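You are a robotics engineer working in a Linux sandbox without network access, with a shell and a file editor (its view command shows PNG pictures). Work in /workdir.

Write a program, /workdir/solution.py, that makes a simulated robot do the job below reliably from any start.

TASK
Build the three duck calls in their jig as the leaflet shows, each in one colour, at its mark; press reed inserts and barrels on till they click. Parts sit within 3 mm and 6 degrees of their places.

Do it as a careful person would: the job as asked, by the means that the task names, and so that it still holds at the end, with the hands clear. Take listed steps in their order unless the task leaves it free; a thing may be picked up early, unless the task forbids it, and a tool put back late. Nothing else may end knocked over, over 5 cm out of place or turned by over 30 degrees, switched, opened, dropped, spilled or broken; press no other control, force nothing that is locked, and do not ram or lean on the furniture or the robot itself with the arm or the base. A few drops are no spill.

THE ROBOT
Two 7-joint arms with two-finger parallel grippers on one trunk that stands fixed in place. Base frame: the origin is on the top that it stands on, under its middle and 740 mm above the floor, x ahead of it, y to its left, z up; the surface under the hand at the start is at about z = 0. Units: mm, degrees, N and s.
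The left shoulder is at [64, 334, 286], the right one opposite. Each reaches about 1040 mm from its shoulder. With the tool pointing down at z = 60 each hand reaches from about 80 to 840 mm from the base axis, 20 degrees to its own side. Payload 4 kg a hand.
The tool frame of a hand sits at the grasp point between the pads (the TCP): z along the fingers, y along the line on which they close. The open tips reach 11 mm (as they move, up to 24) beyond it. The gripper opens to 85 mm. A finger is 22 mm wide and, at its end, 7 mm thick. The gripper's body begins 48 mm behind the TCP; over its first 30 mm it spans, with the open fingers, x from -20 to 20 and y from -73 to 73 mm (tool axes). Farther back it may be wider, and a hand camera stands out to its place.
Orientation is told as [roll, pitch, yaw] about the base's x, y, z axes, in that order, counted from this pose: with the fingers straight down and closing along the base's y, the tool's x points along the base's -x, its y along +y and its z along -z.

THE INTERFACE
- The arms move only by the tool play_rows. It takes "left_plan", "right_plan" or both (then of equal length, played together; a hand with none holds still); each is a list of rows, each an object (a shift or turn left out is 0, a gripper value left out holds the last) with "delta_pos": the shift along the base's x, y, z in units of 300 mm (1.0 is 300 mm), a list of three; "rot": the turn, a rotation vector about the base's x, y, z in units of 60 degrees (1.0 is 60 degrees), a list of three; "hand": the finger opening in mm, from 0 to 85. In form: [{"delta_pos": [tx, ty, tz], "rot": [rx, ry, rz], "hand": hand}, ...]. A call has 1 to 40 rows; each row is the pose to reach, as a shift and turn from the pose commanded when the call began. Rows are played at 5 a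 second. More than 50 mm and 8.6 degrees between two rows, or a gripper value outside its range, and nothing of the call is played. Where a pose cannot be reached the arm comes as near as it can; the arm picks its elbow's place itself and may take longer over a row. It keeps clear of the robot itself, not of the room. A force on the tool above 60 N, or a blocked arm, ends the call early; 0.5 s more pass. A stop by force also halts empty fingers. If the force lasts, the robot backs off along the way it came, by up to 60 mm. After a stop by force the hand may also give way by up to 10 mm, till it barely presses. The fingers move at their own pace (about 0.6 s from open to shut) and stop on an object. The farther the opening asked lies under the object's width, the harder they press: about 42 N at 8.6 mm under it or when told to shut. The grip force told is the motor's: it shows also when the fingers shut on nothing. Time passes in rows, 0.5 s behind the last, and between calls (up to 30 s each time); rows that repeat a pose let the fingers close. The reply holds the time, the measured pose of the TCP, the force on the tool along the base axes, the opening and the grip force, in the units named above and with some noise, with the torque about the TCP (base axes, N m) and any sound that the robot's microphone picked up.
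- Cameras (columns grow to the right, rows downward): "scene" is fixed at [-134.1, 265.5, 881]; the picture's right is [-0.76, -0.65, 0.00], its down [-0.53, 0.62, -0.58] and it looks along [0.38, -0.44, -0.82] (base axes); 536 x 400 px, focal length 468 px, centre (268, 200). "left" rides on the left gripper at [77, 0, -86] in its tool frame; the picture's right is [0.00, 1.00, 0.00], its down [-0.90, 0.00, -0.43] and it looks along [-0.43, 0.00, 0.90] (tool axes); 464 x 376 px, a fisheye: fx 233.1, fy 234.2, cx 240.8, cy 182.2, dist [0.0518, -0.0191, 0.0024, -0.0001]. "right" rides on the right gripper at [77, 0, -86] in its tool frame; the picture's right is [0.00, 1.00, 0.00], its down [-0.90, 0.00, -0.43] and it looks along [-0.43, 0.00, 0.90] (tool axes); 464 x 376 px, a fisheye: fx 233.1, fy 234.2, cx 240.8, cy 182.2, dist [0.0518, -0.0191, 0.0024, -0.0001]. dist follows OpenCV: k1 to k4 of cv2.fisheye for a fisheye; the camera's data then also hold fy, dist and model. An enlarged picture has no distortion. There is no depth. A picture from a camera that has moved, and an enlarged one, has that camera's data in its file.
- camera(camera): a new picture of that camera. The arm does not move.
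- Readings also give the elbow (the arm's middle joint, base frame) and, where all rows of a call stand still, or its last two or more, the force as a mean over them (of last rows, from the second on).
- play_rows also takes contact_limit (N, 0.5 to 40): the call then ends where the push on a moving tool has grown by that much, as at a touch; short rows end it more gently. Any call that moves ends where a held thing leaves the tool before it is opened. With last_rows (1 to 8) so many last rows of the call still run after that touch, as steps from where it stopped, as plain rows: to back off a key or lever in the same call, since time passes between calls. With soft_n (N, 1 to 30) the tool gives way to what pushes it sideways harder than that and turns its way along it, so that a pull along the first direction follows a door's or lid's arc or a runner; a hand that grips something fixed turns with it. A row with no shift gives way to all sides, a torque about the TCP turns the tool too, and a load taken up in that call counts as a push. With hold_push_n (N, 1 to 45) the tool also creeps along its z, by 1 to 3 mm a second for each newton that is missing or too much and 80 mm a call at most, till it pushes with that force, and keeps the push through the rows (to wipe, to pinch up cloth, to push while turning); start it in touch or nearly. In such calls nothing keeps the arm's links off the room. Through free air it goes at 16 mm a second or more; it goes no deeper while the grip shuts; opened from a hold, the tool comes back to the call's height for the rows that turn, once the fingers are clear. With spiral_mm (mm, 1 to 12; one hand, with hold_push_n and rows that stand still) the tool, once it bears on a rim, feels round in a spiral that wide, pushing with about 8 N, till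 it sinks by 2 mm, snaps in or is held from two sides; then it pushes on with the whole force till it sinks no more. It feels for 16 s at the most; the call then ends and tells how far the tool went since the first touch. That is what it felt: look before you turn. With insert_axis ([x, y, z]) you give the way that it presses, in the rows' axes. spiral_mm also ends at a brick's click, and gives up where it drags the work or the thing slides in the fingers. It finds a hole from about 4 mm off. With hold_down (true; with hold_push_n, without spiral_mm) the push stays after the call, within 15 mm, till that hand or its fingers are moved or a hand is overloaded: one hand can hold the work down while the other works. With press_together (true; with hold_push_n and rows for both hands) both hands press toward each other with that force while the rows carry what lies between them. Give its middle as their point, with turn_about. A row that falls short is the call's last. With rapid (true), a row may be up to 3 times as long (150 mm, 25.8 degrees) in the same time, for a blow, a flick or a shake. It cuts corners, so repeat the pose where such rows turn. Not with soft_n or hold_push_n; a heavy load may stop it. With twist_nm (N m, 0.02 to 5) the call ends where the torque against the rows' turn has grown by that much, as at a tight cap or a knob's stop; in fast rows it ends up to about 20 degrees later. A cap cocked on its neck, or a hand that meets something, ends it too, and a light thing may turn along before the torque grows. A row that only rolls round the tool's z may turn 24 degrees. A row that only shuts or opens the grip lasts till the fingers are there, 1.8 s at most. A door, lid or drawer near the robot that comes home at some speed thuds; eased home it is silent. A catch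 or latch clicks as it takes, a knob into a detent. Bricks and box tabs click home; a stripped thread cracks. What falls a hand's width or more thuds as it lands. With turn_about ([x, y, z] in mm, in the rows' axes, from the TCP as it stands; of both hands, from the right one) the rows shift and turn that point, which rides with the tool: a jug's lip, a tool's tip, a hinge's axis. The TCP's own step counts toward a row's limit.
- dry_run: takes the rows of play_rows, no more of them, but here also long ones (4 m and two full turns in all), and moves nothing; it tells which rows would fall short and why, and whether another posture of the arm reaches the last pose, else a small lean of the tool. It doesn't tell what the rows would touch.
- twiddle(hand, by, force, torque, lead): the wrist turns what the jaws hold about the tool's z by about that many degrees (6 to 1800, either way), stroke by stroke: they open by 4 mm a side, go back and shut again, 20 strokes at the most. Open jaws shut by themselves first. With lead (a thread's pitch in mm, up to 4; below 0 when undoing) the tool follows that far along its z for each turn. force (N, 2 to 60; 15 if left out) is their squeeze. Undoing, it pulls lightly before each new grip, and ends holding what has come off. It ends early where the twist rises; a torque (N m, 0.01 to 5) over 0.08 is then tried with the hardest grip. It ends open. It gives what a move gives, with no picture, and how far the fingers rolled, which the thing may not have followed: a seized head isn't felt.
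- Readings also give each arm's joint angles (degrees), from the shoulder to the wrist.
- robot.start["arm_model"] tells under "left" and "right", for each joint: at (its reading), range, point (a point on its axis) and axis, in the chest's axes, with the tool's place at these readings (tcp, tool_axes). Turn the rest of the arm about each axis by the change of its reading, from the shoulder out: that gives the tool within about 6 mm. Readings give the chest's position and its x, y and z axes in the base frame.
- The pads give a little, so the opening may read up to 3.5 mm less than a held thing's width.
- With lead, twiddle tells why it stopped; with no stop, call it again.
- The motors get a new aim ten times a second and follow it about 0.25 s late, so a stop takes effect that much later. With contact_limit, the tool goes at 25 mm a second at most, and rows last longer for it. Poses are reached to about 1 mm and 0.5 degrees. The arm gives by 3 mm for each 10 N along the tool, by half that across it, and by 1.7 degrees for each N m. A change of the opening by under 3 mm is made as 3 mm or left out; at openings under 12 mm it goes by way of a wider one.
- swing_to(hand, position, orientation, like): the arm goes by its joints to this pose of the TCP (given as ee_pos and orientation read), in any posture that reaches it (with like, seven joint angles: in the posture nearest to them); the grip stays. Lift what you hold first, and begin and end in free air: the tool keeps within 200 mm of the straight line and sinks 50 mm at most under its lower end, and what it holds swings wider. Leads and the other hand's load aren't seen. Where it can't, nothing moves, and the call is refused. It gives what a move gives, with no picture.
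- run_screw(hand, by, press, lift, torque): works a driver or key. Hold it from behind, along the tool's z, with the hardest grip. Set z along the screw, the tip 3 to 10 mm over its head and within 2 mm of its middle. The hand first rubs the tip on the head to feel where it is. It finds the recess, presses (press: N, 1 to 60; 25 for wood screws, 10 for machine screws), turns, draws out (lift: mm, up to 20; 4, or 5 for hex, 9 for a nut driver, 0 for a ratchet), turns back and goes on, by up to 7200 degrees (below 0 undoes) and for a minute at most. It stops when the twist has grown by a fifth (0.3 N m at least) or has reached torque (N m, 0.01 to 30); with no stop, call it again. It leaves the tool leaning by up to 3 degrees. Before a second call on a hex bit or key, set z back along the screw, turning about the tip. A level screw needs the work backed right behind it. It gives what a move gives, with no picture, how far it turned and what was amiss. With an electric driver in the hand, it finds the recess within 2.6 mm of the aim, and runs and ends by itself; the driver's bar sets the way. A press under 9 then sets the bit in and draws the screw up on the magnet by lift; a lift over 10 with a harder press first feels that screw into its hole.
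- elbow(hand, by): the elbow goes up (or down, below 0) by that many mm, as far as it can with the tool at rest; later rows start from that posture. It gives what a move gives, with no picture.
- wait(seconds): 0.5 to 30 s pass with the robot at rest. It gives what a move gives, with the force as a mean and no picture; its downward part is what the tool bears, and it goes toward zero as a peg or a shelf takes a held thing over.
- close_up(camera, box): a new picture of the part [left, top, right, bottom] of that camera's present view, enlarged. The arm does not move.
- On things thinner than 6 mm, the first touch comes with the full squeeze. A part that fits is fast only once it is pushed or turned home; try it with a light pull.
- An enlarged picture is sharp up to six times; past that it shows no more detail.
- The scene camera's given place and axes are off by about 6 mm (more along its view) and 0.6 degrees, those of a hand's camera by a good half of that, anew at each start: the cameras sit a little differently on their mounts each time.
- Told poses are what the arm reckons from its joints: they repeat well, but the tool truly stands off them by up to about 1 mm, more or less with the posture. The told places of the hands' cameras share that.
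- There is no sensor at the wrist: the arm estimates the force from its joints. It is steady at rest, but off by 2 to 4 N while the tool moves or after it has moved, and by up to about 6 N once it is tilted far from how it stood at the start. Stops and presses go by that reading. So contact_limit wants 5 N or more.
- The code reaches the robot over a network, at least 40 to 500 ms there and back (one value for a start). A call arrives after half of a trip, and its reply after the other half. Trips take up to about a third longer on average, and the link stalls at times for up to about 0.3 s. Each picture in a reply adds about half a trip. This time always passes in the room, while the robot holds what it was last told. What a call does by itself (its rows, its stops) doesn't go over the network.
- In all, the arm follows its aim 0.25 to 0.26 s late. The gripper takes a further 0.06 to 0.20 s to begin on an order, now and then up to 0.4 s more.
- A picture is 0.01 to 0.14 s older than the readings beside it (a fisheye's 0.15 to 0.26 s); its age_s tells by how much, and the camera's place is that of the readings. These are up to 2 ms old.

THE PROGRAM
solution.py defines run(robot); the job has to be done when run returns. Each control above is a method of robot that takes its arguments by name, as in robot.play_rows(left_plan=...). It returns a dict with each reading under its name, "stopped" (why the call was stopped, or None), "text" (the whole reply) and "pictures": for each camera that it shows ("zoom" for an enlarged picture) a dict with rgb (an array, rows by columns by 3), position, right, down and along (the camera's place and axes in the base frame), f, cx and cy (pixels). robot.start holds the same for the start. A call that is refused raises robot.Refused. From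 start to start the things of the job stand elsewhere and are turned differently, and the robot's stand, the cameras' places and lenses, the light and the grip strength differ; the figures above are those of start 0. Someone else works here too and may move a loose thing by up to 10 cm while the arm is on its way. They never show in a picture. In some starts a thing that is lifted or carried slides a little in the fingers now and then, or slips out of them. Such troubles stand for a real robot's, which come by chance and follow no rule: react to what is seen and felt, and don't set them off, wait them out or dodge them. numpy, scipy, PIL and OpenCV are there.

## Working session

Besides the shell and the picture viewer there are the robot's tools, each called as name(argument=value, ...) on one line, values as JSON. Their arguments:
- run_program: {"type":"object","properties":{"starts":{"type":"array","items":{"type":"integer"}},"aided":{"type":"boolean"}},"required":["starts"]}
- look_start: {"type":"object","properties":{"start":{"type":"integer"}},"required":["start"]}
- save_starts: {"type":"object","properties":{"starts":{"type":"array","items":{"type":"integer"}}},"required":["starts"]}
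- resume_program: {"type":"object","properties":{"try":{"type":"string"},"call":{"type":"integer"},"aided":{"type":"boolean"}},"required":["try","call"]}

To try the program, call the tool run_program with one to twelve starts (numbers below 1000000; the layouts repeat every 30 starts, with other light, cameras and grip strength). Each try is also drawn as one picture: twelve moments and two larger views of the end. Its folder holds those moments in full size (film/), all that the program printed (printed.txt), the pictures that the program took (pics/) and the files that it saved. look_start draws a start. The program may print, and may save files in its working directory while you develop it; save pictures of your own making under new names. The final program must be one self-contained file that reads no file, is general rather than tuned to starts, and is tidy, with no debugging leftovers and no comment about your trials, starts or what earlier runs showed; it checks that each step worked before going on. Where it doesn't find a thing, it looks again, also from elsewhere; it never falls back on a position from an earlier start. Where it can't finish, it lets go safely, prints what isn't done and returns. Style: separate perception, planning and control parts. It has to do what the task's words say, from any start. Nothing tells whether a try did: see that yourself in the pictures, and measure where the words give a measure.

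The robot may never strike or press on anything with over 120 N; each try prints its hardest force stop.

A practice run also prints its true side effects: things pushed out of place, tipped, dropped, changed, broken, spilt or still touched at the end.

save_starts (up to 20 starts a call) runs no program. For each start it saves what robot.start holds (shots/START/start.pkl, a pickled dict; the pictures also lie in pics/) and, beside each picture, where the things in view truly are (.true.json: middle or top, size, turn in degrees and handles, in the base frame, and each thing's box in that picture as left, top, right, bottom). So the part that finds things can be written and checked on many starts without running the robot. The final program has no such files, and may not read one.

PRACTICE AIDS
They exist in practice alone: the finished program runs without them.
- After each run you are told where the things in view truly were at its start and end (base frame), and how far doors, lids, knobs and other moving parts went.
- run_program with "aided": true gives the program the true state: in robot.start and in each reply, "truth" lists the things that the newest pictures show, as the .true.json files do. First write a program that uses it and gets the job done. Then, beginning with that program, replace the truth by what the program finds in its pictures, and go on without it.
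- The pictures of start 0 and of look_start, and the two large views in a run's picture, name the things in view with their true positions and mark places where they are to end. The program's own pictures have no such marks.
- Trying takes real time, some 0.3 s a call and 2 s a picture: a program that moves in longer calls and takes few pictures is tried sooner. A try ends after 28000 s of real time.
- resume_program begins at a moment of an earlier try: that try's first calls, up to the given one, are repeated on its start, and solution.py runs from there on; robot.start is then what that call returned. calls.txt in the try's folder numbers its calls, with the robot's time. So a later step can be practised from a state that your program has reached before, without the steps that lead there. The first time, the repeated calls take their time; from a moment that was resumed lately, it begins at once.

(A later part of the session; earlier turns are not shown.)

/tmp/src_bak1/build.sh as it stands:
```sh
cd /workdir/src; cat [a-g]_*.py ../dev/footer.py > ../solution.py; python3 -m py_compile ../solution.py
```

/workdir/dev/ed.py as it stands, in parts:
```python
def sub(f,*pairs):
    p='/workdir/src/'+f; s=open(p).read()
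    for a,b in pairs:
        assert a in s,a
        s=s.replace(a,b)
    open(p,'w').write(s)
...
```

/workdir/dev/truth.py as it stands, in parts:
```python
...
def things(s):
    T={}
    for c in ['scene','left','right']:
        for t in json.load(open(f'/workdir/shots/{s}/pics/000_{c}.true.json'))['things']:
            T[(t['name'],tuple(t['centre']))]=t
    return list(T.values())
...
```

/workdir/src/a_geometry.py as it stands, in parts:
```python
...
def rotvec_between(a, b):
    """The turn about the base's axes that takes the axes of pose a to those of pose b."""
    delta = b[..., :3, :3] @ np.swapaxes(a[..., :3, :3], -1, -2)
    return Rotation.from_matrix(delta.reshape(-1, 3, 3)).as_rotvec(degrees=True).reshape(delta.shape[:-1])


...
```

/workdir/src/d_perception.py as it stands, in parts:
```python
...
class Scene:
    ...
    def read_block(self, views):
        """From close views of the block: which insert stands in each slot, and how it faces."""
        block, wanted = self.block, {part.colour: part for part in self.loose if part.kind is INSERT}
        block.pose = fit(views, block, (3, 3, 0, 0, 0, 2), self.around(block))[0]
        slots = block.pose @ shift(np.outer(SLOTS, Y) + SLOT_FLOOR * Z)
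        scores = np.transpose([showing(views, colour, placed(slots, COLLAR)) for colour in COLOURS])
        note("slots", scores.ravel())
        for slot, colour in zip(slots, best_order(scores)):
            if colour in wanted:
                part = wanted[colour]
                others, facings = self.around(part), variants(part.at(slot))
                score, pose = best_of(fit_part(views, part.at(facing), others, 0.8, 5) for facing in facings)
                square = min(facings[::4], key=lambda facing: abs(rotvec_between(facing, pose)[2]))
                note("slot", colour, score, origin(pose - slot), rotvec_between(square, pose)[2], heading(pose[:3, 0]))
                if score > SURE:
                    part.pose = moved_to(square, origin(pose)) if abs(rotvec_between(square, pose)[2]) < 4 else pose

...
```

```bash
cd /workdir; cat src/g_job.py; cat dev/footer.py
```

```text
# ======================================================================================
# Control: getting about and looking
# ======================================================================================

STATIONS = ((230, 500, -90), (310, 330, 90), (230, 40, 90), (400, 190, -90))
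MORE_STATIONS = ((90, 590, -30), (430, 500, -120), (200, 180, 170), (470, 60, 120))
TILES = [(x, y, x + 130, y + 130) for y in (2, 112) for x in (56, 176, 296)]


class Rig:
    """Both arms with their cameras."""

    def __init__(self, robot, scene):
        self.link = Link(robot)
        self.hands = {side: Hand(side, self.link) for side in SIDES}
        self.arms = {side: ArmModel(side, robot.start) for side in SIDES}
        self.cameras = {side: Camera(side, robot.start) for side in SIDES}
        self.planner = Planner(self.arms, scene)

    def rise(self, hand):
        if origin(hand.pose)[2] < HIGH - 5:
            hand.go(self.arms[hand.side].raised(hand.pose, HIGH), rest=0)

    def swing(self, side, posture):
        """Go to a posture high over the table, in swings short enough to stay near their chords."""
        hand, arm = self.hands[side], self.arms[side]
        if np.linalg.norm(origin(hand.pose) - origin(arm.pose(posture))) < 4 and np.abs(hand.posture - posture).max() < 12:
            return
        self.rise(hand)
        start = hand.posture
        count = int(np.abs(posture - start)[:6].max() / 60) + 1
        for t in np.arange(1, count + 1) / count:
            q = start + t * (posture - start)
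            pose = arm.pose(q)
            hand.swing(at_height(pose, max(origin(pose)[2], HIGH)), q)

    def travel(self, side, posture):
        """Bring one arm to a posture, with the other out of its way. Returns its hand."""
        for other in SIDES:
            if other != side:
                self.swing(other, self.planner.parked[other])
        self.swing(side, posture)
        return self.hands[side]

    def park(self):
        for hand in self.hands.values():
            self.rise(hand)
        for side in sorted(SIDES, key=lambda side: -origin(self.hands[side].pose)[1] * self.arms[side].outward):
            self.swing(side, self.planner.parked[side])

    def robot_spheres(self):
        rods = [rod for side in SIDES for rod in self.arms[side].rods(self.hands[side].posture)[:4]]
        centres, radii = rod_spheres([*MAST, *rods])
        for hand in self.hands.values():
            spheres = hand_spheres(hand.opening)
            centres, radii = np.vstack([centres, placed(hand.pose, spheres[:, :3])]), np.r_[radii, spheres[:, 3]]
        return centres, radii

    def look(self, hand, points, tag=""):
        """An enlarged view of the points."""
        camera = self.cameras[hand.side]
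        return View(camera, hand.pose, [hand.zoom(camera.box(hand.pose, points))], self.robot_spheres())

    def survey(self, stations):
        """Wide views of the table from high up, with each hand in turn."""
        views = []
        for side in SIDES:
            outward, camera, shots = self.arms[side].outward, self.cameras[side], []
            for x, y, yaw in stations:
                hand = self.travel(side, self.planner.hover_posture(side, tool_pose((x, y * outward, HIGH), yaw=yaw * outward)))
                hand.set_fingers(85)
                shots.append((hand.pose, [hand.zoom(box) for box in TILES], self.robot_spheres()))
            if camera.table is None:
                camera.learn_table([picture for _, pictures, _ in shots for picture in pictures])
            views += [View(camera, *shot) for shot in shots]
        return views

    def study(self, *regions, sides=SIDES, tag=""):
        """For each region (a set of points), close views from two sides and two heights."""
        place, views = np.vstack(regions).mean(0), [[] for _ in regions]
        options = {side: self.planner.viewpoints(side, place) for side in sides}
        side = min(options, key=lambda side: options[side][0])
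        for posture, poses in options[side][1]:
            hand = self.travel(side, posture)
            for pose in poses:
                hand.go(pose, opening=85, rest=2)
                for seen, points in zip(views, regions):
                    seen.append(self.look(hand, points, tag))
        return views


class Stocktaker:
    """Keeps the scene up to date."""

    def __init__(self, rig, scene):
        self.rig, self.scene = rig, scene
        self.calibrated = False

    def calibrate_cameras(self):
        """View the jig and the shut fingers with each hand, and fit the cameras to that."""
        jig, seen = self.scene.jig, []
        for side, hand in self.rig.hands.items():
            views, = self.rig.study(placed(jig.pose, JIG.corners), sides=[side], tag="jig")
            hand.set_fingers(0)
            fingers = Thing("fingers", FINGER_FACES, hand.pose)
            finger_view = self.rig.look(hand, placed(fingers.pose, FINGER_FACES.corners), "fingers")
            pose = calibrate(self.rig.cameras[side], jig, views, fingers, finger_view)
            if pose is None:
                self.scene.jig = None
                raise Trouble(f"the {side} camera's views of the jig don't agree")
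            seen.append(pose)
        mean = blend(*seen, 0.5)
        jig.pose = shift(origin(mean) * (1, 1, 0)) @ turn(Z, heading(mean[:3, 0]))
        self.calibrated = True

    def examine(self, part, place):
        """Look closely for a part at a place. If it isn't there, it is left without a pose."""
        reach = part.shape.length / 2 + 22
        views, = self.rig.study(place + lattice((-reach, reach), (-reach, reach), (-reach / 3, reach / 3)), tag="study " + part.name)
        part.pose = None
        if views and self.scene.examine(views, part, place):
            self.scene.adopt(part)

    def track_down(self, part, views):
        """Examine a part where it seems to be, and then wherever else the views suggest."""
        if part.pose is not None:
            self.examine(part, part.middle)
        if part.pose is None:
            for place in self.scene.likely_places(views, part):
                self.examine(part, place)
                if part.pose is not None:
                    break

    def take_stock(self, doubted=()):
        """Find everything anew, with a close look at the doubted parts; look from more places for what doesn't show."""
        scene, views = self.scene, []
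        for stations in (STATIONS, MORE_STATIONS):
            views += self.rig.survey(stations)
            scene.find_leaflet(views)
            if scene.leaflet and not scene.jig:
                scene.find_jig(views)
            if not scene.jig:
                continue
            scene.find_parts(views)
            if not self.calibrated:
                self.calibrate_cameras()
                scene.find_parts(views)
            if scene.block and any(part.kind is INSERT for part in scene.loose):
                scene.read_block(*self.rig.study(placed(scene.block.pose, BLOCK.corners * (1, 1, 3.7)), tag="block"))
            for part in scene.loose:
                if part.pose is None or part in doubted:
                    self.track_down(part, views)
            if all(part.pose is not None for part in scene.parts):
                return
        if not scene.jig:
            raise Trouble("the jig or the leaflet wasn't found")

    def check(self, kind):
        """Measure the calls' top parts of one kind. Returns those that aren't home after all."""
        parts = [call[-1] for call in self.scene.calls.values() if call and call[-1].kind is kind]
        regions = [placed(part.pose, kind.shape.middle + 1.4 * (kind.shape.corners - kind.shape.middle)) for part in parts]
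        for part, views in zip(parts, self.rig.study(*regions, tag="check") if parts else []):
            self.scene.verify(views, part)
        return [part for part in parts if part in self.scene.loose]


# ======================================================================================
# Control: handling one part
# ======================================================================================

HOVER = 45.0
TOUCH = 9.0
SEATING = 15.0
PRESS = 40.0
FEELING = (((0, 0),),  # where to try after each look: along the pads, and across them
           ((0, 0), (1.6, 0), (-1.6, 0)),
           ((0, 0), (3.2, 0), (-3.2, 0), (0, 1.6), (0, -1.6), (4.8, 0), (-4.8, 0), (2, 1.6), (-2, 1.6), (2, -1.6), (-2, -1.6)))


class Errand:
    """One hand takes one part along a plan."""

    def __init__(self, rig, scene, part, plan):
        self.rig, self.scene, self.part, self.plan = rig, scene, part, plan
        self.kind, self.hand = part.kind, rig.hands[plan.side]
        self.held = None      # the part's pose in the tool frame
        self.taken_at = None  # the tool's pose at the grasp
        self.backed = True    # the part stands on something, so the fingers may open
        self.touched = False  # a touch has told how high it is

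    @property
    def pose(self):
        return self.hand.pose @ self.held

    @property
    def rest(self):
        """How far above home the part is."""
        return origin(self.pose)[2] - self.kind.home

    def tool_for(self, pose):
        return pose @ inverse(self.held)

    def require_hold(self):
        if not self.hand.holds(self.kind):
            raise Trouble(f"the {self.part.name} isn't between the fingers")

    def perform(self, action):
        """Go to the part and act on it. Whatever happens, the hand ends empty and clear of it."""
        self.rig.travel(self.plan.side, self.plan.posture)
        self.locate()
        try:
            action(self)
        except Trouble:
            if not self.backed and self.hand.holds(self.kind):
                self.put_back()
            raise
        finally:
            self.let_go()

    def locate(self):
        """Hover over the part and look at it till the hand stands right."""
        part = self.part
        for _ in range(3):
            before = part.pose
            self.hand.go(backed_off(part.pose @ self.plan.grip), opening=self.plan.opening, rest=2)
            points = placed(part.pose, part.shape.corners)
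            view = self.rig.look(self.hand, np.vstack([points + (9, 9, 0), points - (9, 9, 0)]), "pick")
            if not self.scene.find_near(view, part) or np.linalg.norm(rotvec_between(before, part.pose)) > 20:
                break
            if np.linalg.norm(origin(part.pose) - origin(before)) < 6:
                return
        raise Trouble(f"the {part.name} isn't where it was")

    def grasp(self):
        hand, part = self.hand, self.part
        grasp = part.pose @ self.plan.grip
        hand.tare()
        for stage in (backed_off(grasp, 45), backed_off(grasp, 8), grasp):
            if hand.move(stage, step=10, contact_limit=8)["stopped"] and np.linalg.norm(origin(hand.pose - grasp)) > 2:
                raise Trouble(f"the fingers met something on the way to the {part.name}")
        hand.set_fingers(self.kind.grip_width + 4)
        hand.set_fingers(0)
        note("grip", hand.opening, origin(hand.pose) - origin(grasp), hand.push)
        self.require_hold()
        part.pose = shift(-hand.pose[:3, 1] * local(hand.pose, part.middle)[1]) @ part.pose
        self.held, self.taken_at = inverse(hand.pose) @ part.pose, hand.pose

    def carry(self):
        hand, route = self.hand, self.plan.route
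        self.backed = False
        hand.go(shift(25 * Z) @ hand.pose, step=10, rest=0)
        hand.go(at_height(hand.pose, origin(route[0])[2]), *route[1:], step=28, rest=0)
        self.require_hold()

    def set_down(self, tool):
        """Lower the tool from above to a pose at which the part should touch down."""
        self.hand.go(at_height(tool, origin(self.hand.pose)[2]), shift(15 * Z) @ tool, step=15)
        self.hand.tare()
        self.hand.move(shift(-4 * Z) @ tool, step=3, contact_limit=6)
        self.backed = True

    def put_back(self):
        hand, route = self.hand, self.plan.route
        nearest = np.argmin(np.linalg.norm(origin(route - hand.pose), axis=1) + np.linalg.norm(rotvec_between(route, hand.pose), axis=1))
        hand.go(at_height(hand.pose, origin(route[0])[2]), *route[nearest::-1], step=28)
        self.set_down(self.taken_at)

    def let_go(self):
        hand = self.hand
        for _ in range(4):
            if np.linalg.norm(hand.push) < 5 or not hand.holds(self.kind):
                break
            hand.nudge(hand.push * (GIVE / 2, GIVE / 2, GIVE) * 0.9)
        hand.set_fingers(max(self.plan.opening, min(hand.opening + 8, 85)))
        hand.go(backed_off(hand.pose), step=15, rest=2)

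    def sight(self):
        """From above the goal, see how the part sits in the hand. Returns the goal as this hand sees it."""
        hand, part, goal = self.hand, self.part, self.plan.goal
        hand.go(self.tool_for(at_height(goal, self.kind.entry + HOVER)), step=15, rest=2)
        self.require_hold()
        part.pose = self.pose
        ring = circle(origin(goal) * (1, 1, 0) + 22 * Z, 50, 8)[0]
        view = self.rig.look(hand, np.vstack([placed(part.pose, part.shape.corners), ring]), "hover")
        part.pose = fit_held(view, part, hand.pose, hand.opening, self.touched)
        self.held = inverse(hand.pose) @ part.pose
        return self.scene.seen_goal(view, goal)

    def lower(self, goal):
        """Lower the part into its call, as far as it goes without pressing."""
        hand, kind = self.hand, self.kind
        hand.go(self.tool_for(at_height(goal, kind.entry + 15)), step=12)
        for height in (9, 3):
            hand.nudge(origin(at_height(goal, kind.entry + height) - self.pose) * (0.6, 0.6, 1))
        hand.tare()
        way = (origin(goal - self.pose) + kind.tight * Z) * (0.5, 0.5, 1)
        hand.move(shift(way) @ hand.pose, step=3, contact_limit=7)
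        note("lowered", origin(self.pose - goal), hand.push)

    def press(self, depth):
        """Push the part down till it clicks or stops, at most till it is depth above home."""
        hand, kind, link = self.hand, self.kind, self.rig.link
        link.clicked = False
        for _ in range(50):
            limit = PRESS if kind.clicks and self.rest < kind.tight else TOUCH
            if hand.push[2] > (SEATING if link.clicked else limit) or self.rest < depth or not hand.holds(kind):
                break
            hand.nudge(-2 * Z)
        self.part.pressed |= link.clicked or hand.push[2] > PRESS
        note("pressed", origin(self.pose - self.plan.goal), hand.push, link.clicked)
        self.require_hold()
        self.backed = link.clicked or self.rest < max(kind.tight - 3, 3.5, depth + 3)

    def heed_touch(self):
        """The ledge that the part stands on tells how far it has slid in the fingers."""
        foot = origin(self.pose)[2]
        slid = min((foot - ledge for ledge in self.kind.ledges), key=lambda slid: abs(slid - 1))
        self.touched = -6 < slid < 12
        if self.touched:
            self.held = inverse(self.hand.pose) @ shift(-slid * Z) @ self.pose

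    def put_on(self, depth=-8.0):
        """Carry the part to its call and put it on; where it meets a rim, look again and feel around."""
        if self.held is None:
            self.grasp()
        self.carry()
        for offsets in FEELING:
            goal = self.sight()
            for offset in offsets:
                self.lower(shift(level_axes(self.hand.pose)[:3, :2] @ offset) @ goal)
                self.press(depth)
                if self.backed:
                    return
            self.heed_touch()
        raise Trouble(f"the {self.part.name} doesn't go on")

    def stand_on(self):
        """Put the part on only till it stands in its call."""
        self.put_on(self.kind.tight - 1)

    def press_home(self):
        """Turn a part that stands in its call to face the right way, and press it home."""
        self.grasp()
        foot = origin(self.pose)
        turned = [*(self.plan.route[1:] @ self.held), self.plan.goal]
        self.hand.go(*(self.tool_for(moved_to(pose, foot)) for pose in turned))
        self.hand.tare()
        self.press(-8.0)
        if not self.backed:
            self.put_on()

    def lay_down(self):
        self.grasp()
        self.carry()
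        self.set_down(self.tool_for(self.plan.goal))

    def roll_aside(self):
        hand, touch = self.hand, self.part.pose @ self.plan.grip
        hand.go(backed_off(touch, 20), shift(8 * Z) @ touch, step=12)
        hand.tare()
        if not hand.move(shift(-6 * Z) @ touch, step=2, contact_limit=5)["stopped"]:
            raise Trouble(f"the {self.part.name} isn't under the fingertips")
        hand.nudge(-1.5 * Z)
        note("roll", origin(hand.pose - touch), hand.push)
        hand.move(shift(origin(self.plan.route[1] - self.plan.route[0])) @ hand.pose, step=3, rest=2)
        note("rolled", origin(hand.pose - touch), hand.push)
        hand.go(shift(10 * Z) @ hand.pose, step=3)


# ======================================================================================
# Control: the job
# ======================================================================================

STEPS = 10    # errands for one part, before the other calls get their turn
TROUBLES = 3  # the same for errands that go wrong
ROUNDS = 4


class Job:
    def __init__(self, robot):
        self.scene = Scene()
        self.rig = Rig(robot, self.scene)
        self.stocktaker = Stocktaker(self.rig, self.scene)
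        self.up_to_date = False
        self.doubted = []

    def waiting(self, kind):
        """The colours of the calls whose next part is of this kind."""
        return [colour for colour, call in self.scene.calls.items() if len(call) == KINDS.index(kind)]

    def candidates(self, kind, colour):
        """The loose parts that can go on a call next, the nearest first."""
        parts = [part for part in self.scene.loose if part.kind is kind and part.colour in (colour, "brass") and part.pose is not None]
        return sorted(parts, key=lambda part: np.linalg.norm(part.middle - origin(self.scene.home(kind, colour))))

    def options(self, part, colour, variety):
        """Errands that bring a part nearer to its place, the most direct first: a plan or None, and what is done."""
        planner, kind, home = self.rig.planner, part.kind, self.scene.home(part.kind, colour)
        goals = home[None] if kind.keyed and part.upright else home @ turn(Z, np.arange(0, 360, 30.0))
        if kind.clicks and self.scene.place_of(part):
            yield from ((planner.transfer(part, goals, steep, variety), Errand.press_home) for steep in (False, True))
            return
        action = Errand.stand_on if kind.keyed and not part.upright else Errand.put_on
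        yield planner.transfer(part, goals, False, variety), action
        yield planner.detour(part, goals, variety), Errand.lay_down
        if not part.upright:
            yield planner.roll(part, goals), Errand.roll_aside
        yield planner.transfer(part, goals, True, variety), action

    def advance(self, kind, colour, variety):
        """Bring a call's next part home, or nearer to it. Returns whether there was a way."""
        options = ((part, *option) for part in self.candidates(kind, colour) for option in self.options(part, colour, variety))
        part, plan, action = next((option for option in options if option[1]), (None,) * 3)
        if plan is None:
            note("TROUBLE no way", kind.name, colour, len(self.candidates(kind, colour)))
            return False
        self.doubted = [other for other in self.scene.loose if other.name == part.name]
        note("==", part.name, plan.side, plan.cost, action.__name__, tool_angles(part.pose @ plan.grip), tool_angles(plan.goal @ plan.grip))
        errand = Errand(self.rig, self.scene, part, plan)
        errand.perform(action)
        part.pose = plan.goal
        if action in (Errand.put_on, Errand.press_home):
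            if self.scene.shows(self.rig.look(errand.hand, placed(part.pose, part.shape.corners * 1.3), "done"), part):
                self.scene.adopt(part)
            if part in self.scene.loose:
                raise Trouble(f"the {part.name} isn't home")
        else:
            self.stocktaker.examine(part, part.middle)
            if part.pose is None:
                raise Trouble(f"the {part.name} isn't where it was left")
        return True

    def build(self, kind, colour, patience):
        """Give a call its next part; after any trouble, take stock and try again."""
        troubles = 0
        for _ in range(STEPS):
            try:
                if not self.up_to_date:
                    self.stocktaker.take_stock(self.doubted)
                    self.up_to_date = True
                if colour not in self.waiting(kind) or troubles == TROUBLES or not self.advance(kind, colour, 2.0 * (troubles + patience)):
                    return
            except Trouble as trouble:
                print(f"{colour} call: {trouble}")
                note("TROUBLE", self.rig.link.readings["clock"], trouble)
                self.up_to_date, troubles = False, min(troubles + 1, TROUBLES)

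    def stage(self, kind):
        """One step of the leaflet, for all the calls that are ready for it."""
        for patience in range(ROUNDS):
            for colour in self.waiting(kind):
                self.build(kind, colour, patience)
            self.doubted = self.stocktaker.check(kind)
            if not self.waiting(kind):
                return
            note("TROUBLE check", [p.name for p in self.doubted])
            self.up_to_date = False

    def work(self):
        try:
            self.rig.park()
            for kind in KINDS:
                self.stage(kind)
            self.rig.park()
        except Trouble as trouble:
            print(trouble)
        for colour, call in self.scene.calls.items():
            if len(call) < len(KINDS):
                print(f"Not done: the {colour} call lacks its {', '.join(kind.name for kind in KINDS[len(call):])}.")


def run(robot):
    Job(robot).work()


import pickle, traceback, time
np.set_printoptions(precision=2, suppress=True, linewidth=200)
LOG = []; NOTES = open('notes.txt', 'w'); DROP = 0.0; DROP_KINDS = ('bell', 'band', 'insert', 'barrel')
def note(*a): print(*[round(float(v), 2) if isinstance(v, (float, np.floating)) else v for v in a], file=NOTES, flush=True)
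_look, _run, _carry, _sight = Rig.look, run, Errand.carry, Errand.sight
def zoom(self, box):
    r = self.link.call("close_up", camera=self.side, box=[int(v) for v in box]); p = r["pictures"]["zoom"]
    q = dict(p); q['rgb'] = cv2.imencode('.png', p['rgb'])[1]
    LOG.append(dict(side=self.side, pic=q, truth=r.get('truth'), r={k: v for k, v in self.link.readings.items() if k not in ('pictures', 'text', 'truth')}, tag='tile')); return p
def look(self, hand, points, tag=''):
    v = _look(self, hand, points, tag); S = self.planner.scene
    LOG[-1].update(tag=tag, table=v.camera.table, corr=v.camera.correction, things=[(t.name, t.pose.copy()) for t in S.things], calls={c: [S.parts.index(p) for p in k] for c, k in S.calls.items()},
                   parts=[(None if p.pose is None else p.pose.copy(), p.pressed) for p in S.parts], sockets=S.sockets)
    if tag in ('pick', 'hover', 'done') or LOG[-2]['tag'] != tag: note('pic', len(LOG) - 1, tag, 't', self.link.readings['clock'])
    return v
Hand.zoom, Rig.look = zoom, look
DROPPED = set()
def drop(e, poses, mode):
    e.hand.move(*poses, step=28, rest=0, opening=e.kind.grip_width + 7); e.hand.set_fingers(e.kind.grip_width + 7); e.hand.set_fingers(0)
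    note('DROP', mode, origin(e.pose)); raise Trouble('dropped on purpose')
def carry(e):
    key = id(e.part); e.mode = None
    if key not in DROPPED and e.kind.name in DROP_KINDS and RANDOM.random() < DROP:
        DROPPED.add(key); e.mode = RANDOM.choice(['lift', 'route', 'route', 'route', 'hover'])
    if e.mode in ('lift', 'route'):
        hand, route = e.hand, e.plan.route; hand.go(shift(25 * Z) @ hand.pose, step=10, rest=0)
        if e.mode == 'lift': drop(e, [shift(20 * Z) @ hand.pose], 'lift')
        k = RANDOM.integers(0, 12); hand.go(at_height(hand.pose, origin(route[0])[2]), *route[1:k + 1], step=28, rest=0); drop(e, route[k + 1:k + 3], f'route{k}')
    _carry(e)
def sight(e):
    if getattr(e, 'mode', None) == 'hover':
        e.hand.go(e.tool_for(at_height(e.plan.goal, e.kind.entry + RANDOM.uniform(10, HOVER))), step=15, rest=0); drop(e, [e.hand.pose], 'hover')
    return _sight(e)
Errand.carry, Errand.sight = carry, sight
def run(robot):
    global RANDOM
    RANDOM = np.random.default_rng(int(robot.start['pictures']['left']['rgb'].sum()))
    try: _run(robot)
    except Exception: note(traceback.format_exc()); print(traceback.format_exc()[-200:])
    pickle.dump((dict(robot.start), LOG), open('log.pkl', 'wb'))
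```

```bash
cd /workdir; grep -n -E "verify|home\?|TROUBLE|roll|==" runs/026_start10/notes.txt | cut -c1-200 | sed -n 1,120p
```

```text
54:== orange bell right 1.88 put_on [  0. -15. 120.] [  0.  -15.  120.1]
65:home? [0. 0. 0.] 0.0 0.0
66:== green bell left 1.32 put_on [   0.    0. -150.] [   0.     0.  -149.9]
77:home? [0. 0. 0.] 0.0 0.0
78:== white bell left 11.36 lay_down [   0.  -45. -120.] [  0. -45. -90.]
84:== white bell left 2.4 put_on [  0.   -15.   -98.14] [   0.    -15.   -128.34]
95:home? [0. 0. 0.] 0.0 0.0
97:verify orange bell 1.3
98:home? [ 0.72  0.6  -0.38] 0.14 0.0
99:verify green bell 1.32
100:home? [ 0.42 -0.5  -0.19] 0.08 0.0
101:verify white bell 1.16
102:home? [-0.12  0.3  -0.02] 0.22 0.0
103:== brass band right 2.58 put_on [  0.   0. -30.] [  0.    0.  -29.9]
115:home? [0. 0. 0.] 0.0 0.0
116:== brass band left 2.83 put_on [   0.    0. -150.] [   0.     0.  -149.9]
128:home? [0. 0. 0.] 0.0 0.0
129:== brass band left 1.82 put_on [0. 0. 0.] [0.  0.  0.1]
141:home? [0. 0. 0.] 0.0 0.0
143:verify brass band 1.11
144:home? [0.85 0.65 0.04] 0.38 0.0
145:verify brass band 1.15
146:home? [ 1.18 -0.65 -0.17] 0.89 0.0
147:verify brass band 1.17
148:home? [-0.2   0.62 -0.09] 0.82 0.0
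149:== orange insert left 6.41 put_on [  0.   -15.   155.18] [   0.   -15.  -179.9]
162:home? [0. 0. 0.] 0.0 0.0
163:== green insert left 6.54 put_on [  0.   -15.   163.63] [   0.   -15.  -179.9]
176:home? [0. 0. 0.] 0.0 0.0
177:== white insert left 4.66 put_on [  0.   -15.   155.18] [   0.   -15.  -179.9]
190:home? [0. 0. 0.] 0.0 0.0
192:verify orange insert 1.19
193:home? [-0.13  1.1  -0.22] 1.42 0.48
194:verify green insert 1.25
195:home? [ 0.1  -0.01  0.08] 0.63 9.33
196:verify white insert 1.25
197:home? [-0.31  0.59 -0.54] 0.36 0.97
198:TROUBLE check ['green insert']
213:home? [-1.59 -0.26  0.22] 1.82 9.78
214:== green insert right 0.5 press_home [ 0.12  1.81 -9.67] [0.  0.  0.1]
221:home? [0. 0. 0.] 0.0 0.0
223:verify orange insert 1.23
224:home? [ 0.82  0.66 -0.86] 0.41 0.11
225:verify green insert 1.24
226:home? [-1.58 -0.81  0.04] 2.1 0.06
227:verify white insert 1.11
228:home? [-1.28  1.37 -0.47] 1.25 0.59
229:== orange barrel left 1.92 put_on [ -0.   47.  135.1] [   0.   -45.  -119.9]
243:home? [0. 0. 0.] 0.0 0.0
244:== green barrel left 0.32 roll_aside [-35.     0.    60.25] [-35.     0.    60.25]
248:TROUBLE 1516.9 the green barrel isn't under the fingertips
257:== green barrel right 7.19 put_on [ -0.    49.66 -24.58] [ -0.   -45.     0.07]
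271:home? [0. 0. 0.] 0.0 0.0
272:== white barrel left 7.38 put_on [-0.   37.   32.52] [  0.  -55.   30.1]
286:home? [0. 0. 0.] 0.0 0.0
288:verify orange barrel 1.45
289:home? [ 0.96  0.39 -0.68] 0.21 0.0
290:verify green barrel 1.28
291:home? [ 0.01  0.3  -0.36] 1.57 0.0
292:verify white barrel 1.22
293:home? [-0.87 -0.83 -0.26] 0.13 0.0
```

```bash
cd /workdir; cat dev/lab.py dev/summ.py dev/t21.py; cat src/build.sh
```

```text
import sys,time,glob,pickle,json; sys.path.insert(0,'/workdir/dev')
from truth import *
exec(''.join(open(f).read() for f in sorted(glob.glob('/workdir/src/[a-g]_*.py'))))
np.set_printoptions(precision=2,suppress=True,linewidth=170)
_s=open('/workdir/dev/plantest.py').read(); exec(_s[_s.index('def truthworld'):_s.index("if __name__")])
def truth_of(s):
    s%=30; return truthworld({(t['name'],tuple(t['centre'])):t for u in (s,s+30) if u<50 for t in things(u)}.values())
def unpack(p): p=dict(p); p['rgb']=cv2.imdecode(p['rgb'],1); return p
def rgb_of(v):
    a,b,l=(v.image+[*v.camera.table,np.log(150)]).transpose(2,0,1); g=l-.3*a+.1*b
    return (np.clip(np.exp(np.dstack([g-b,g,g+a]))-6,0,255)*v.filled[...,None]).astype(np.uint8)
def sheet(ims,nc=3,name='a',w=464):
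    ims=[cv2.resize(i,(w,int(w*ims[0].shape[0]/ims[0].shape[1])),interpolation=cv2.INTER_AREA) for i in ims]
    while len(ims)%nc: ims.append(np.zeros_like(ims[0]))
    cv2.imwrite(f'/workdir/view/{name}.png',np.vstack([np.hstack(ims[i:i+nc]) for i in range(0,len(ims),nc)]))
def spheres_of(arms,r):
    C,R=rod_spheres([*MAST,*(rod for h in SIDES for rod in arms[h].rods(np.array(r[h+'_joint angles']))[:4])])
    for h in SIDES:
        S=hand_spheres(r[h+'_grip_width']); C=np.vstack([C,placed(tool_pose(r[h+'_ee_pos'],*r[h+'_orientation']),S[:,:3])]); R=np.r_[R,S[:,3]]
    return C,R
def load_survey(run):
    st,out=pickle.load(open(run+'/survey.pkl','rb')); cams={h:Camera(h,st) for h in SIDES}; arms={h:ArmModel(h,st) for h in SIDES}
    for h in SIDES: cams[h].learn_table([unpack(p) for k,p,r in out if k==h])
    return [View(cams[out[i][0]],[unpack(p) for k,p,r in out[i:i+6]],spheres_of(arms,out[i][2])) for i in range(0,48,6)],cams
def draw(v,things,im=None,others=()):
    im=rgb_of(v) if im is None else im
    for t in things:
        for p in visible_edges(v,t,[o for o in others if o is not t]).pixels: cv2.circle(im,(p*16).astype(int),9,(255,0,255),-1,cv2.LINE_AA,4)
    return im
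def note(*a): print(*[round(float(v), 2) if isinstance(v, (float, np.floating)) else v for v in a])
class Run:
    def __init__(s,d):
        s.start,s.log=pickle.load(open(glob.glob(f'/workdir/runs/{d}*')[0]+'/log.pkl','rb')); s.arms={h:ArmModel(h,s.start) for h in SIDES}; s.cams={h:Camera(h,s.start) for h in SIDES}
        for e in s.log:
            if 'table' in e: s.cams[e['side']].table=e['table']; s.cams[e['side']].correction=e['corr']
    def tags(s,tag): return [i for i,e in enumerate(s.log) if e['tag']==tag]
    def view(s,i,n=1): e=s.log[i]; return View(s.cams[e['side']],s.tool(i),[unpack(x['pic']) for x in s.log[i:i+n]],spheres_of(s.arms,e['r']))
    def survey(s,first=0): return [s.view(i,6) for i in range(first,first+48,6)]
    def tool(s,i): e=s.log[i]; return tool_pose(e['r'][e['side']+'_ee_pos'],*e['r'][e['side']+'_orientation'])
    def rgb(s,i): return unpack(s.log[i]['pic'])['rgb'][:,:,::-1].copy()
    def things(s,i):
        sh={'leaflet':LEAFLET,'jig':JIG,'block':BLOCK,**{k.name:k.shape for k in KINDS}}; kk={k.name:k for k in KINDS}
        return [Thing(n,sh[n.split()[-1]],p,kk.get(n.split()[-1]),n.split()[0]) for n,p in s.log[i]['things']]
QUIET=[False]
def note(*a):
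    if not QUIET[0]: print(*[round(float(v), 2) if isinstance(v, (float, np.floating)) else v for v in a])
def gray(m): return cv2.cvtColor(m,cv2.COLOR_GRAY2BGR)
def survey_run(d,first=0):
    R=Run(d)
    for h in SIDES:
        if R.cams[h].table is None: R.cams[h].learn_table([unpack(e['pic']) for e in R.log[:48] if e['side']==h])
    return R
def recal(R):
    out={}
    for i in R.tags('fingers'):
        side=R.log[i]['side']; idx=[k for k in R.tags('jig') if R.log[k]['side']==side][:4]
        if not idx or side in out: continue
        R.cams[side].correction=np.eye(4); jig=[t for t in R.things(idx[0]) if t.name=='jig'][0]
        out[side]=calibrate(R.cams[side],jig,[R.view(k) for k in idx],Thing('f',FINGER_FACES,R.tool(i)),R.view(i))
    return out
def scene_at(R,i):
    e=R.log[i]; S=Scene(); S.sockets=e['sockets']
    for t in R.things(i):
        if t.name=='leaflet': S.leaflet=t; t.berth=8
        if t.name=='jig': S.jig=t
        if t.name=='reed block': S.block=t
    for p,(pose,pr) in zip(S.parts,e['parts']): p.pose,p.pressed=pose,pr
    S.calls={c:[S.parts[k] for k in v] for c,v in e['calls'].items()}
    return S
def groups(R,prefix):
    out=[]
    for i,e in enumerate(R.log):
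        if e['tag'].startswith(prefix):
            if out and out[-1][-1]==i-1 and R.log[i-1]['tag']==e['tag'] and (prefix!='study' or len(out[-1])<4): out[-1].append(i)
            else: out.append([i])
    return out
def first_plan(J,k,c):
    return next(((p,*o) for p in J.candidates(k,c) for o in J.options(p,c,0) if o[0]),(None,)*3)
import sys,glob,re
for d in sorted(glob.glob(f'/workdir/runs/{sys.argv[1]}*')):
    A=open(d+'/notes.txt').read(); T=A.split('\n== ')[1:]; out=[]
    for t in T:
        w=t.split(); n=len(re.findall(r'^lowered',t,re.M)); dn=re.search(r'^done (\S+)',t,re.M); dr=re.search(r'^DROP (\S+)',t,re.M)
        out.append(f"{w[1][:3]}{w[2][0].upper()}{float(w[3]):.0f}"+('' if w[4]=='put_on' else ':'+w[4])+(f" x{n}" if n>1 else '')+(f" d{dn[1]}" if dn and float(dn[1])<.9 else '')+(' '+dr[1] if dr else '')+(' T' if 'TROUBLE' in t else ''))
    print(d.split('start')[1],'|'.join(out))
    for l in A.split('\n'):
        if ('TROUBLE' in l and 'purpose' not in l) or 'Error' in l: print('    ',l[:150])
from lab import *
R=Run('024_start17'); QUIET[0]=True; J=recal(R); QUIET[0]=False
for g in groups(R,'check'):
    S=scene_at(R,g[0]); S.jig.pose=shift((358.1,184.7,0)); top=max(len(c) for c in S.calls.values()); P=[c[-1] for c in S.calls.values() if len(c)==top]
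    for c,call in S.calls.items():
        for p in call: p.pose=S.home(p.kind,c)
    for k,p in enumerate(P): S.verify([R.view(i) for i in g[k::len(P)]],p)
cd /workdir/src; cat [a-g]_*.py ../dev/footer.py > ../solution.py; echo "$1" >> ../solution.py; python3 -m py_compile ../solution.py; python3 -m pyflakes ../solution.py 2>/dev/null | head
```

```bash
cd /workdir; sed -n 40,53p runs/026_start10/notes.txt | cut -c1-200; sed -n 163,176p runs/026_start10/notes.txt | cut -c1-200;  sed -n 244,257p runs/026_start10/notes.txt | cut -c1-220; grep -h "^slot " runs/02[3-6]*/notes.txt | awk '{print $3, $(NF-1)}' | tr '\n' ';'; cat dev/truth.py
```

```text
brass band 0.77 0.78 [ 300.38 -165.4     0.  ]
brass band 0.77 0.72 [224.39 -74.94   0.  ]
brass band 0.36 0.15 [ 768.31 -401.18    0.  ]
orange barrel 0.83 0.88 [ 419.5  -312.15   17.78]
orange barrel 0.45 0.26 [ 55.4  199.77  17.78]
green barrel 0.85 0.77 [  57.37 -199.4    17.78]
green barrel 0.5 0.42 [ 115.21 -223.44   17.78]
white barrel 0.88 0.85 [383.85  25.53  17.78]
white barrel 0.47 0.25 [ 16.09 460.79  17.78]
pic 58 block t 280.7
slots [0.   0.   0.6  0.01 0.59 0.   0.68 0.   0.  ]
slot white 1.04 [ 0.28 -0.02  0.  ] 0.29 -24.52
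slot green 1.14 [-0.28  0.01  0.  ] 8.45 -16.37
slot orange 1.02 [-1.05  0.35 -0.  ] 0.75 -24.07
== green insert left 6.54 put_on [  0.   -15.   163.63] [   0.   -15.  -179.9]
pic 112 pick t 936.0
near green insert 0.99 [ 1.03 -0.07  0.  ] [ 0.    0.   -0.06]
grip 16.1 [-0.04  0.01  0.03] [ 0.7 -0.4  0.4]
pic 113 hover t 954.6
held 0.40[ 1.   0.  -0.1] 0.34[ 0.3 -0.   0. ] 0.39[ 0.1  0.  -0.1] 0.14[ 0.1  0.1 -7.1]
jig [-0.06  0.07 -0.37]
bell 0.42 [ 0.46 -0.24 -0.37]
lowered [-0.23 -0.4  10.63] [0.3 0.9 1.3]
  heard 973.2 snap None
pressed [ 1.54 -0.81  0.53] [-1.6  0.9 18.4] True
pic 114 done t 981.4
done 1.35
home? [0. 0. 0.] 0.0 0.0
== green barrel left 0.32 roll_aside [-35.     0.    60.25] [-35.     0.    60.25]
pic 203 pick t 1507.0
other end 0.57
near green barrel 1.04 [ 0.67 -0.11  0.  ] [-0.   -0.    0.44]
TROUBLE 1516.9 the green barrel isn't under the fingertips
leaflet 0.45 [510.11 150.33   0.  ]
block 0.78
green barrel 0.89 0.7 [ 141.21 -242.04   17.78]
green barrel 0.49 0.4 [ 199.43 -261.96   17.78]
white barrel 0.88 0.85 [384.12  26.61  17.78]
white barrel 0.44 0.27 [401.73  36.51  17.78]
pic 252 study green barrel t 1660.5
examine green barrel [0.86 0.5  0.49 0.48] [0.98 0.69 0.62 1.01 0.72 0.8 ] 1.02 (array([ 178.08, -257.46,   10.57]), array([ 0.91, -0.41, -0.08]), array([-0.07,  0.03, -1.  ]))
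== green barrel right 7.19 put_on [ -0.    49.66 -24.58] [ -0.   -45.     0.07]
1.03 -0.94;1.09 1.09;1.15 0.07;0.37 16.92;0.38 14.92;0.38 15.93;0.39 -13.82;0.4 77.28;0.37 7.23;0.42 -12.55;0.36 17.34;0.41 82.19;0.39 -11.72;0.41 -13.91;1.11 0.44;1.21 -1.6;1.3 -0.4;1.22 1.2;1.2 -0.28;1.16 0.86;1.05 0.12;1.19 0.28;1.13 -1.4;1.15 0.36;1.19 -0.12;1.21 -0.22;1.06 0.15;1.12 -0.43;1.19 -0.07;1.04 0.29;1.14 8.45;1.02 0.75;0.36 76.21;1.18 -0.78;1.23 -0.34;1.19 -2.26;1.02 -3.8;1.16 0.07;1.01 2.04;1.06 0.82;1.1 -0.04;1.01 3.68;1.12 -1.0;1.1 1.05;1.37 -0.11;import json,pickle,numpy as np
def things(s):
    T={}
    for c in ['scene','left','right']:
        for t in json.load(open(f'/workdir/shots/{s}/pics/000_{c}.true.json'))['things']:
            T[(t['name'],tuple(t['centre']))]=t
    return list(T.values())
def start(s): return pickle.load(open(f'/workdir/shots/{s}/start.pkl','rb'))
```

```bash
cd /workdir; cat > dev/t22.py <<'E'
from truth import *
for s in range(0,50):
    T=things(s); b=[t for t in T if 'block' in t['name']]; I=[t for t in T if 'insert' in t['name']]
    if s==0: print(b[:1],I[:1])
    if b and I:
        key=[k for k in b[0] if 'turn' in k or 'yaw' in k][0]
        print(s,[round((t[key]-b[0][key])%360,1) for t in I],end=' | ')
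E
cd dev; python3 t22.py
```

```text
[{'name': 'reed block', 'centre': [466.0, 115.0, 10.0], 'size': [150.0, 45.0, 20.0], 'yaw': -95.0, 'tilt': 0, 'foot_top_z': [0.0, 20.0], 'box': [382, 160, 438, 188]}] [{'name': 'orange reed insert', 'centre': [462.0, 67.0, 39.0], 'size': [16.0, 16.0, 70.0], 'yaw': -95.0, 'tilt': 0, 'foot_top_z': [4.0, 74.0], 'box': [396, 171, 415, 188]}]
0 [0.0, 0.0, 0.0] | 1 [0.0, 0.0, 0.0] | 2 [0.0, 0.0, 0.0] | 3 [0.0, 0.0, 0.0] | 4 [0.0, 0.0, 0.0] | 5 [0.0, 0.0, 0.0] | 6 [0.0, 0.0, 0.0] | 7 [0.0, 0.0, 0.0] | 8 [0.0, 0.0, 0.0] | 9 [0.0, 0.0, 0.0] | 10 [0.0, 0.0, 0.0] | 11 [0.0, 0.0, 0.0] | 12 [0.0, 0.0, 0.0] | 13 [0.0, 0.0, 0.0] | 14 [0.0, 0.0, 0.0] | 15 [0.0, 0.0, 0.0] | 16 [0.0, 0.0, 0.0] | 17 [0.0, 0.0, 0.0] | 18 [0.0, 0.0, 0.0] | 19 [0.0, 0.0, 0.0] | 20 [0.0, 0.0, 0.0] | 21 [0.0, 0.0, 0.0] | 22 [0.0, 0.0, 0.0] | 23 [0.0, 0.0, 0.0] | 24 [0.0, 0.0, 0.0] | 25 [0.0, 0.0, 0.0] | 26 [0.0, 0.0, 0.0] | 27 [0.0, 0.0, 0.0] | 28 [0.0, 0.0, 0.0] | 29 [0.0, 0.0, 0.0] | 30 [0.0, 0.0, 0.0] | 31 [0.0, 0.0, 0.0] | 32 [0.0, 0.0, 0.0] | 33 [0.0, 0.0, 0.0] | 34 [0.0, 0.0, 0.0] | 35 [0.0, 0.0, 0.0] | 36 [0.0, 0.0, 0.0] | 37 [0.0, 0.0, 0.0] | 38 [0.0, 0.0, 0.0] | 39 [0.0, 0.0, 0.0] | 40 [0.0, 0.0, 0.0] | 41 [0.0, 0.0, 0.0] | 42 [0.0, 0.0, 0.0] | 43 [0.0, 0.0, 0.0] | 44 [0.0, 0.0, 0.0] | 45 [0.0, 0.0, 0.0] | 46 [0.0, 0.0, 0.0] | 47 [0.0, 0.0, 0.0] | 48 [0.0, 0.0, 0.0] | 49 [0.0, 0.0, 0.0] | 
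```

```bash
cd /workdir; python3 - <<'E'
import sys; sys.path.insert(0,'dev')
from ed import *
sub('src/d_perception.py',("if abs(rotvec_between(square, pose)[2]) < 4 else pose","if abs(rotvec_between(square, pose)[2]) < 12 else pose"))
E
grep -n "< 12 else pose" src/d_perception.py; sh src/build.sh; cat dev/ed.py
```

```text
def sub(f,*pairs):
    p='/workdir/src/'+f; s=open(p).read()
    for a,b in pairs:
        assert a in s,a
        s=s.replace(a,b)
    open(p,'w').write(s)
def between(f,a,b,new):
    p='/workdir/src/'+f; s=open(p).read(); i=s.index(a); j=s.index(b,i) if b else len(s)
    open(p,'w').write(s[:i]+new+s[j:])Traceback (most recent call last):
  File "<stdin>", line 3, in <module>
  File "/workdir/dev/ed.py", line 2, in sub
    p='/workdir/src/'+f; s=open(p).read()
                           ~~~~^^^
FileNotFoundError: [Errno 2] No such file or directory: '/workdir/src/src/d_perception.py'
```

```bash
cd /workdir; python3 - <<'E'
import sys; sys.path.insert(0,'dev')
from ed import *
sub('d_perception.py',("if abs(rotvec_between(square, pose)[2]) < 4 else pose","if abs(rotvec_between(square, pose)[2]) < 12 else pose"))
E
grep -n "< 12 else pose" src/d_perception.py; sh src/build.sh
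```

```text
561:                    part.pose = moved_to(square, origin(pose)) if abs(rotvec_between(square, pose)[2]) < 12 else pose
```

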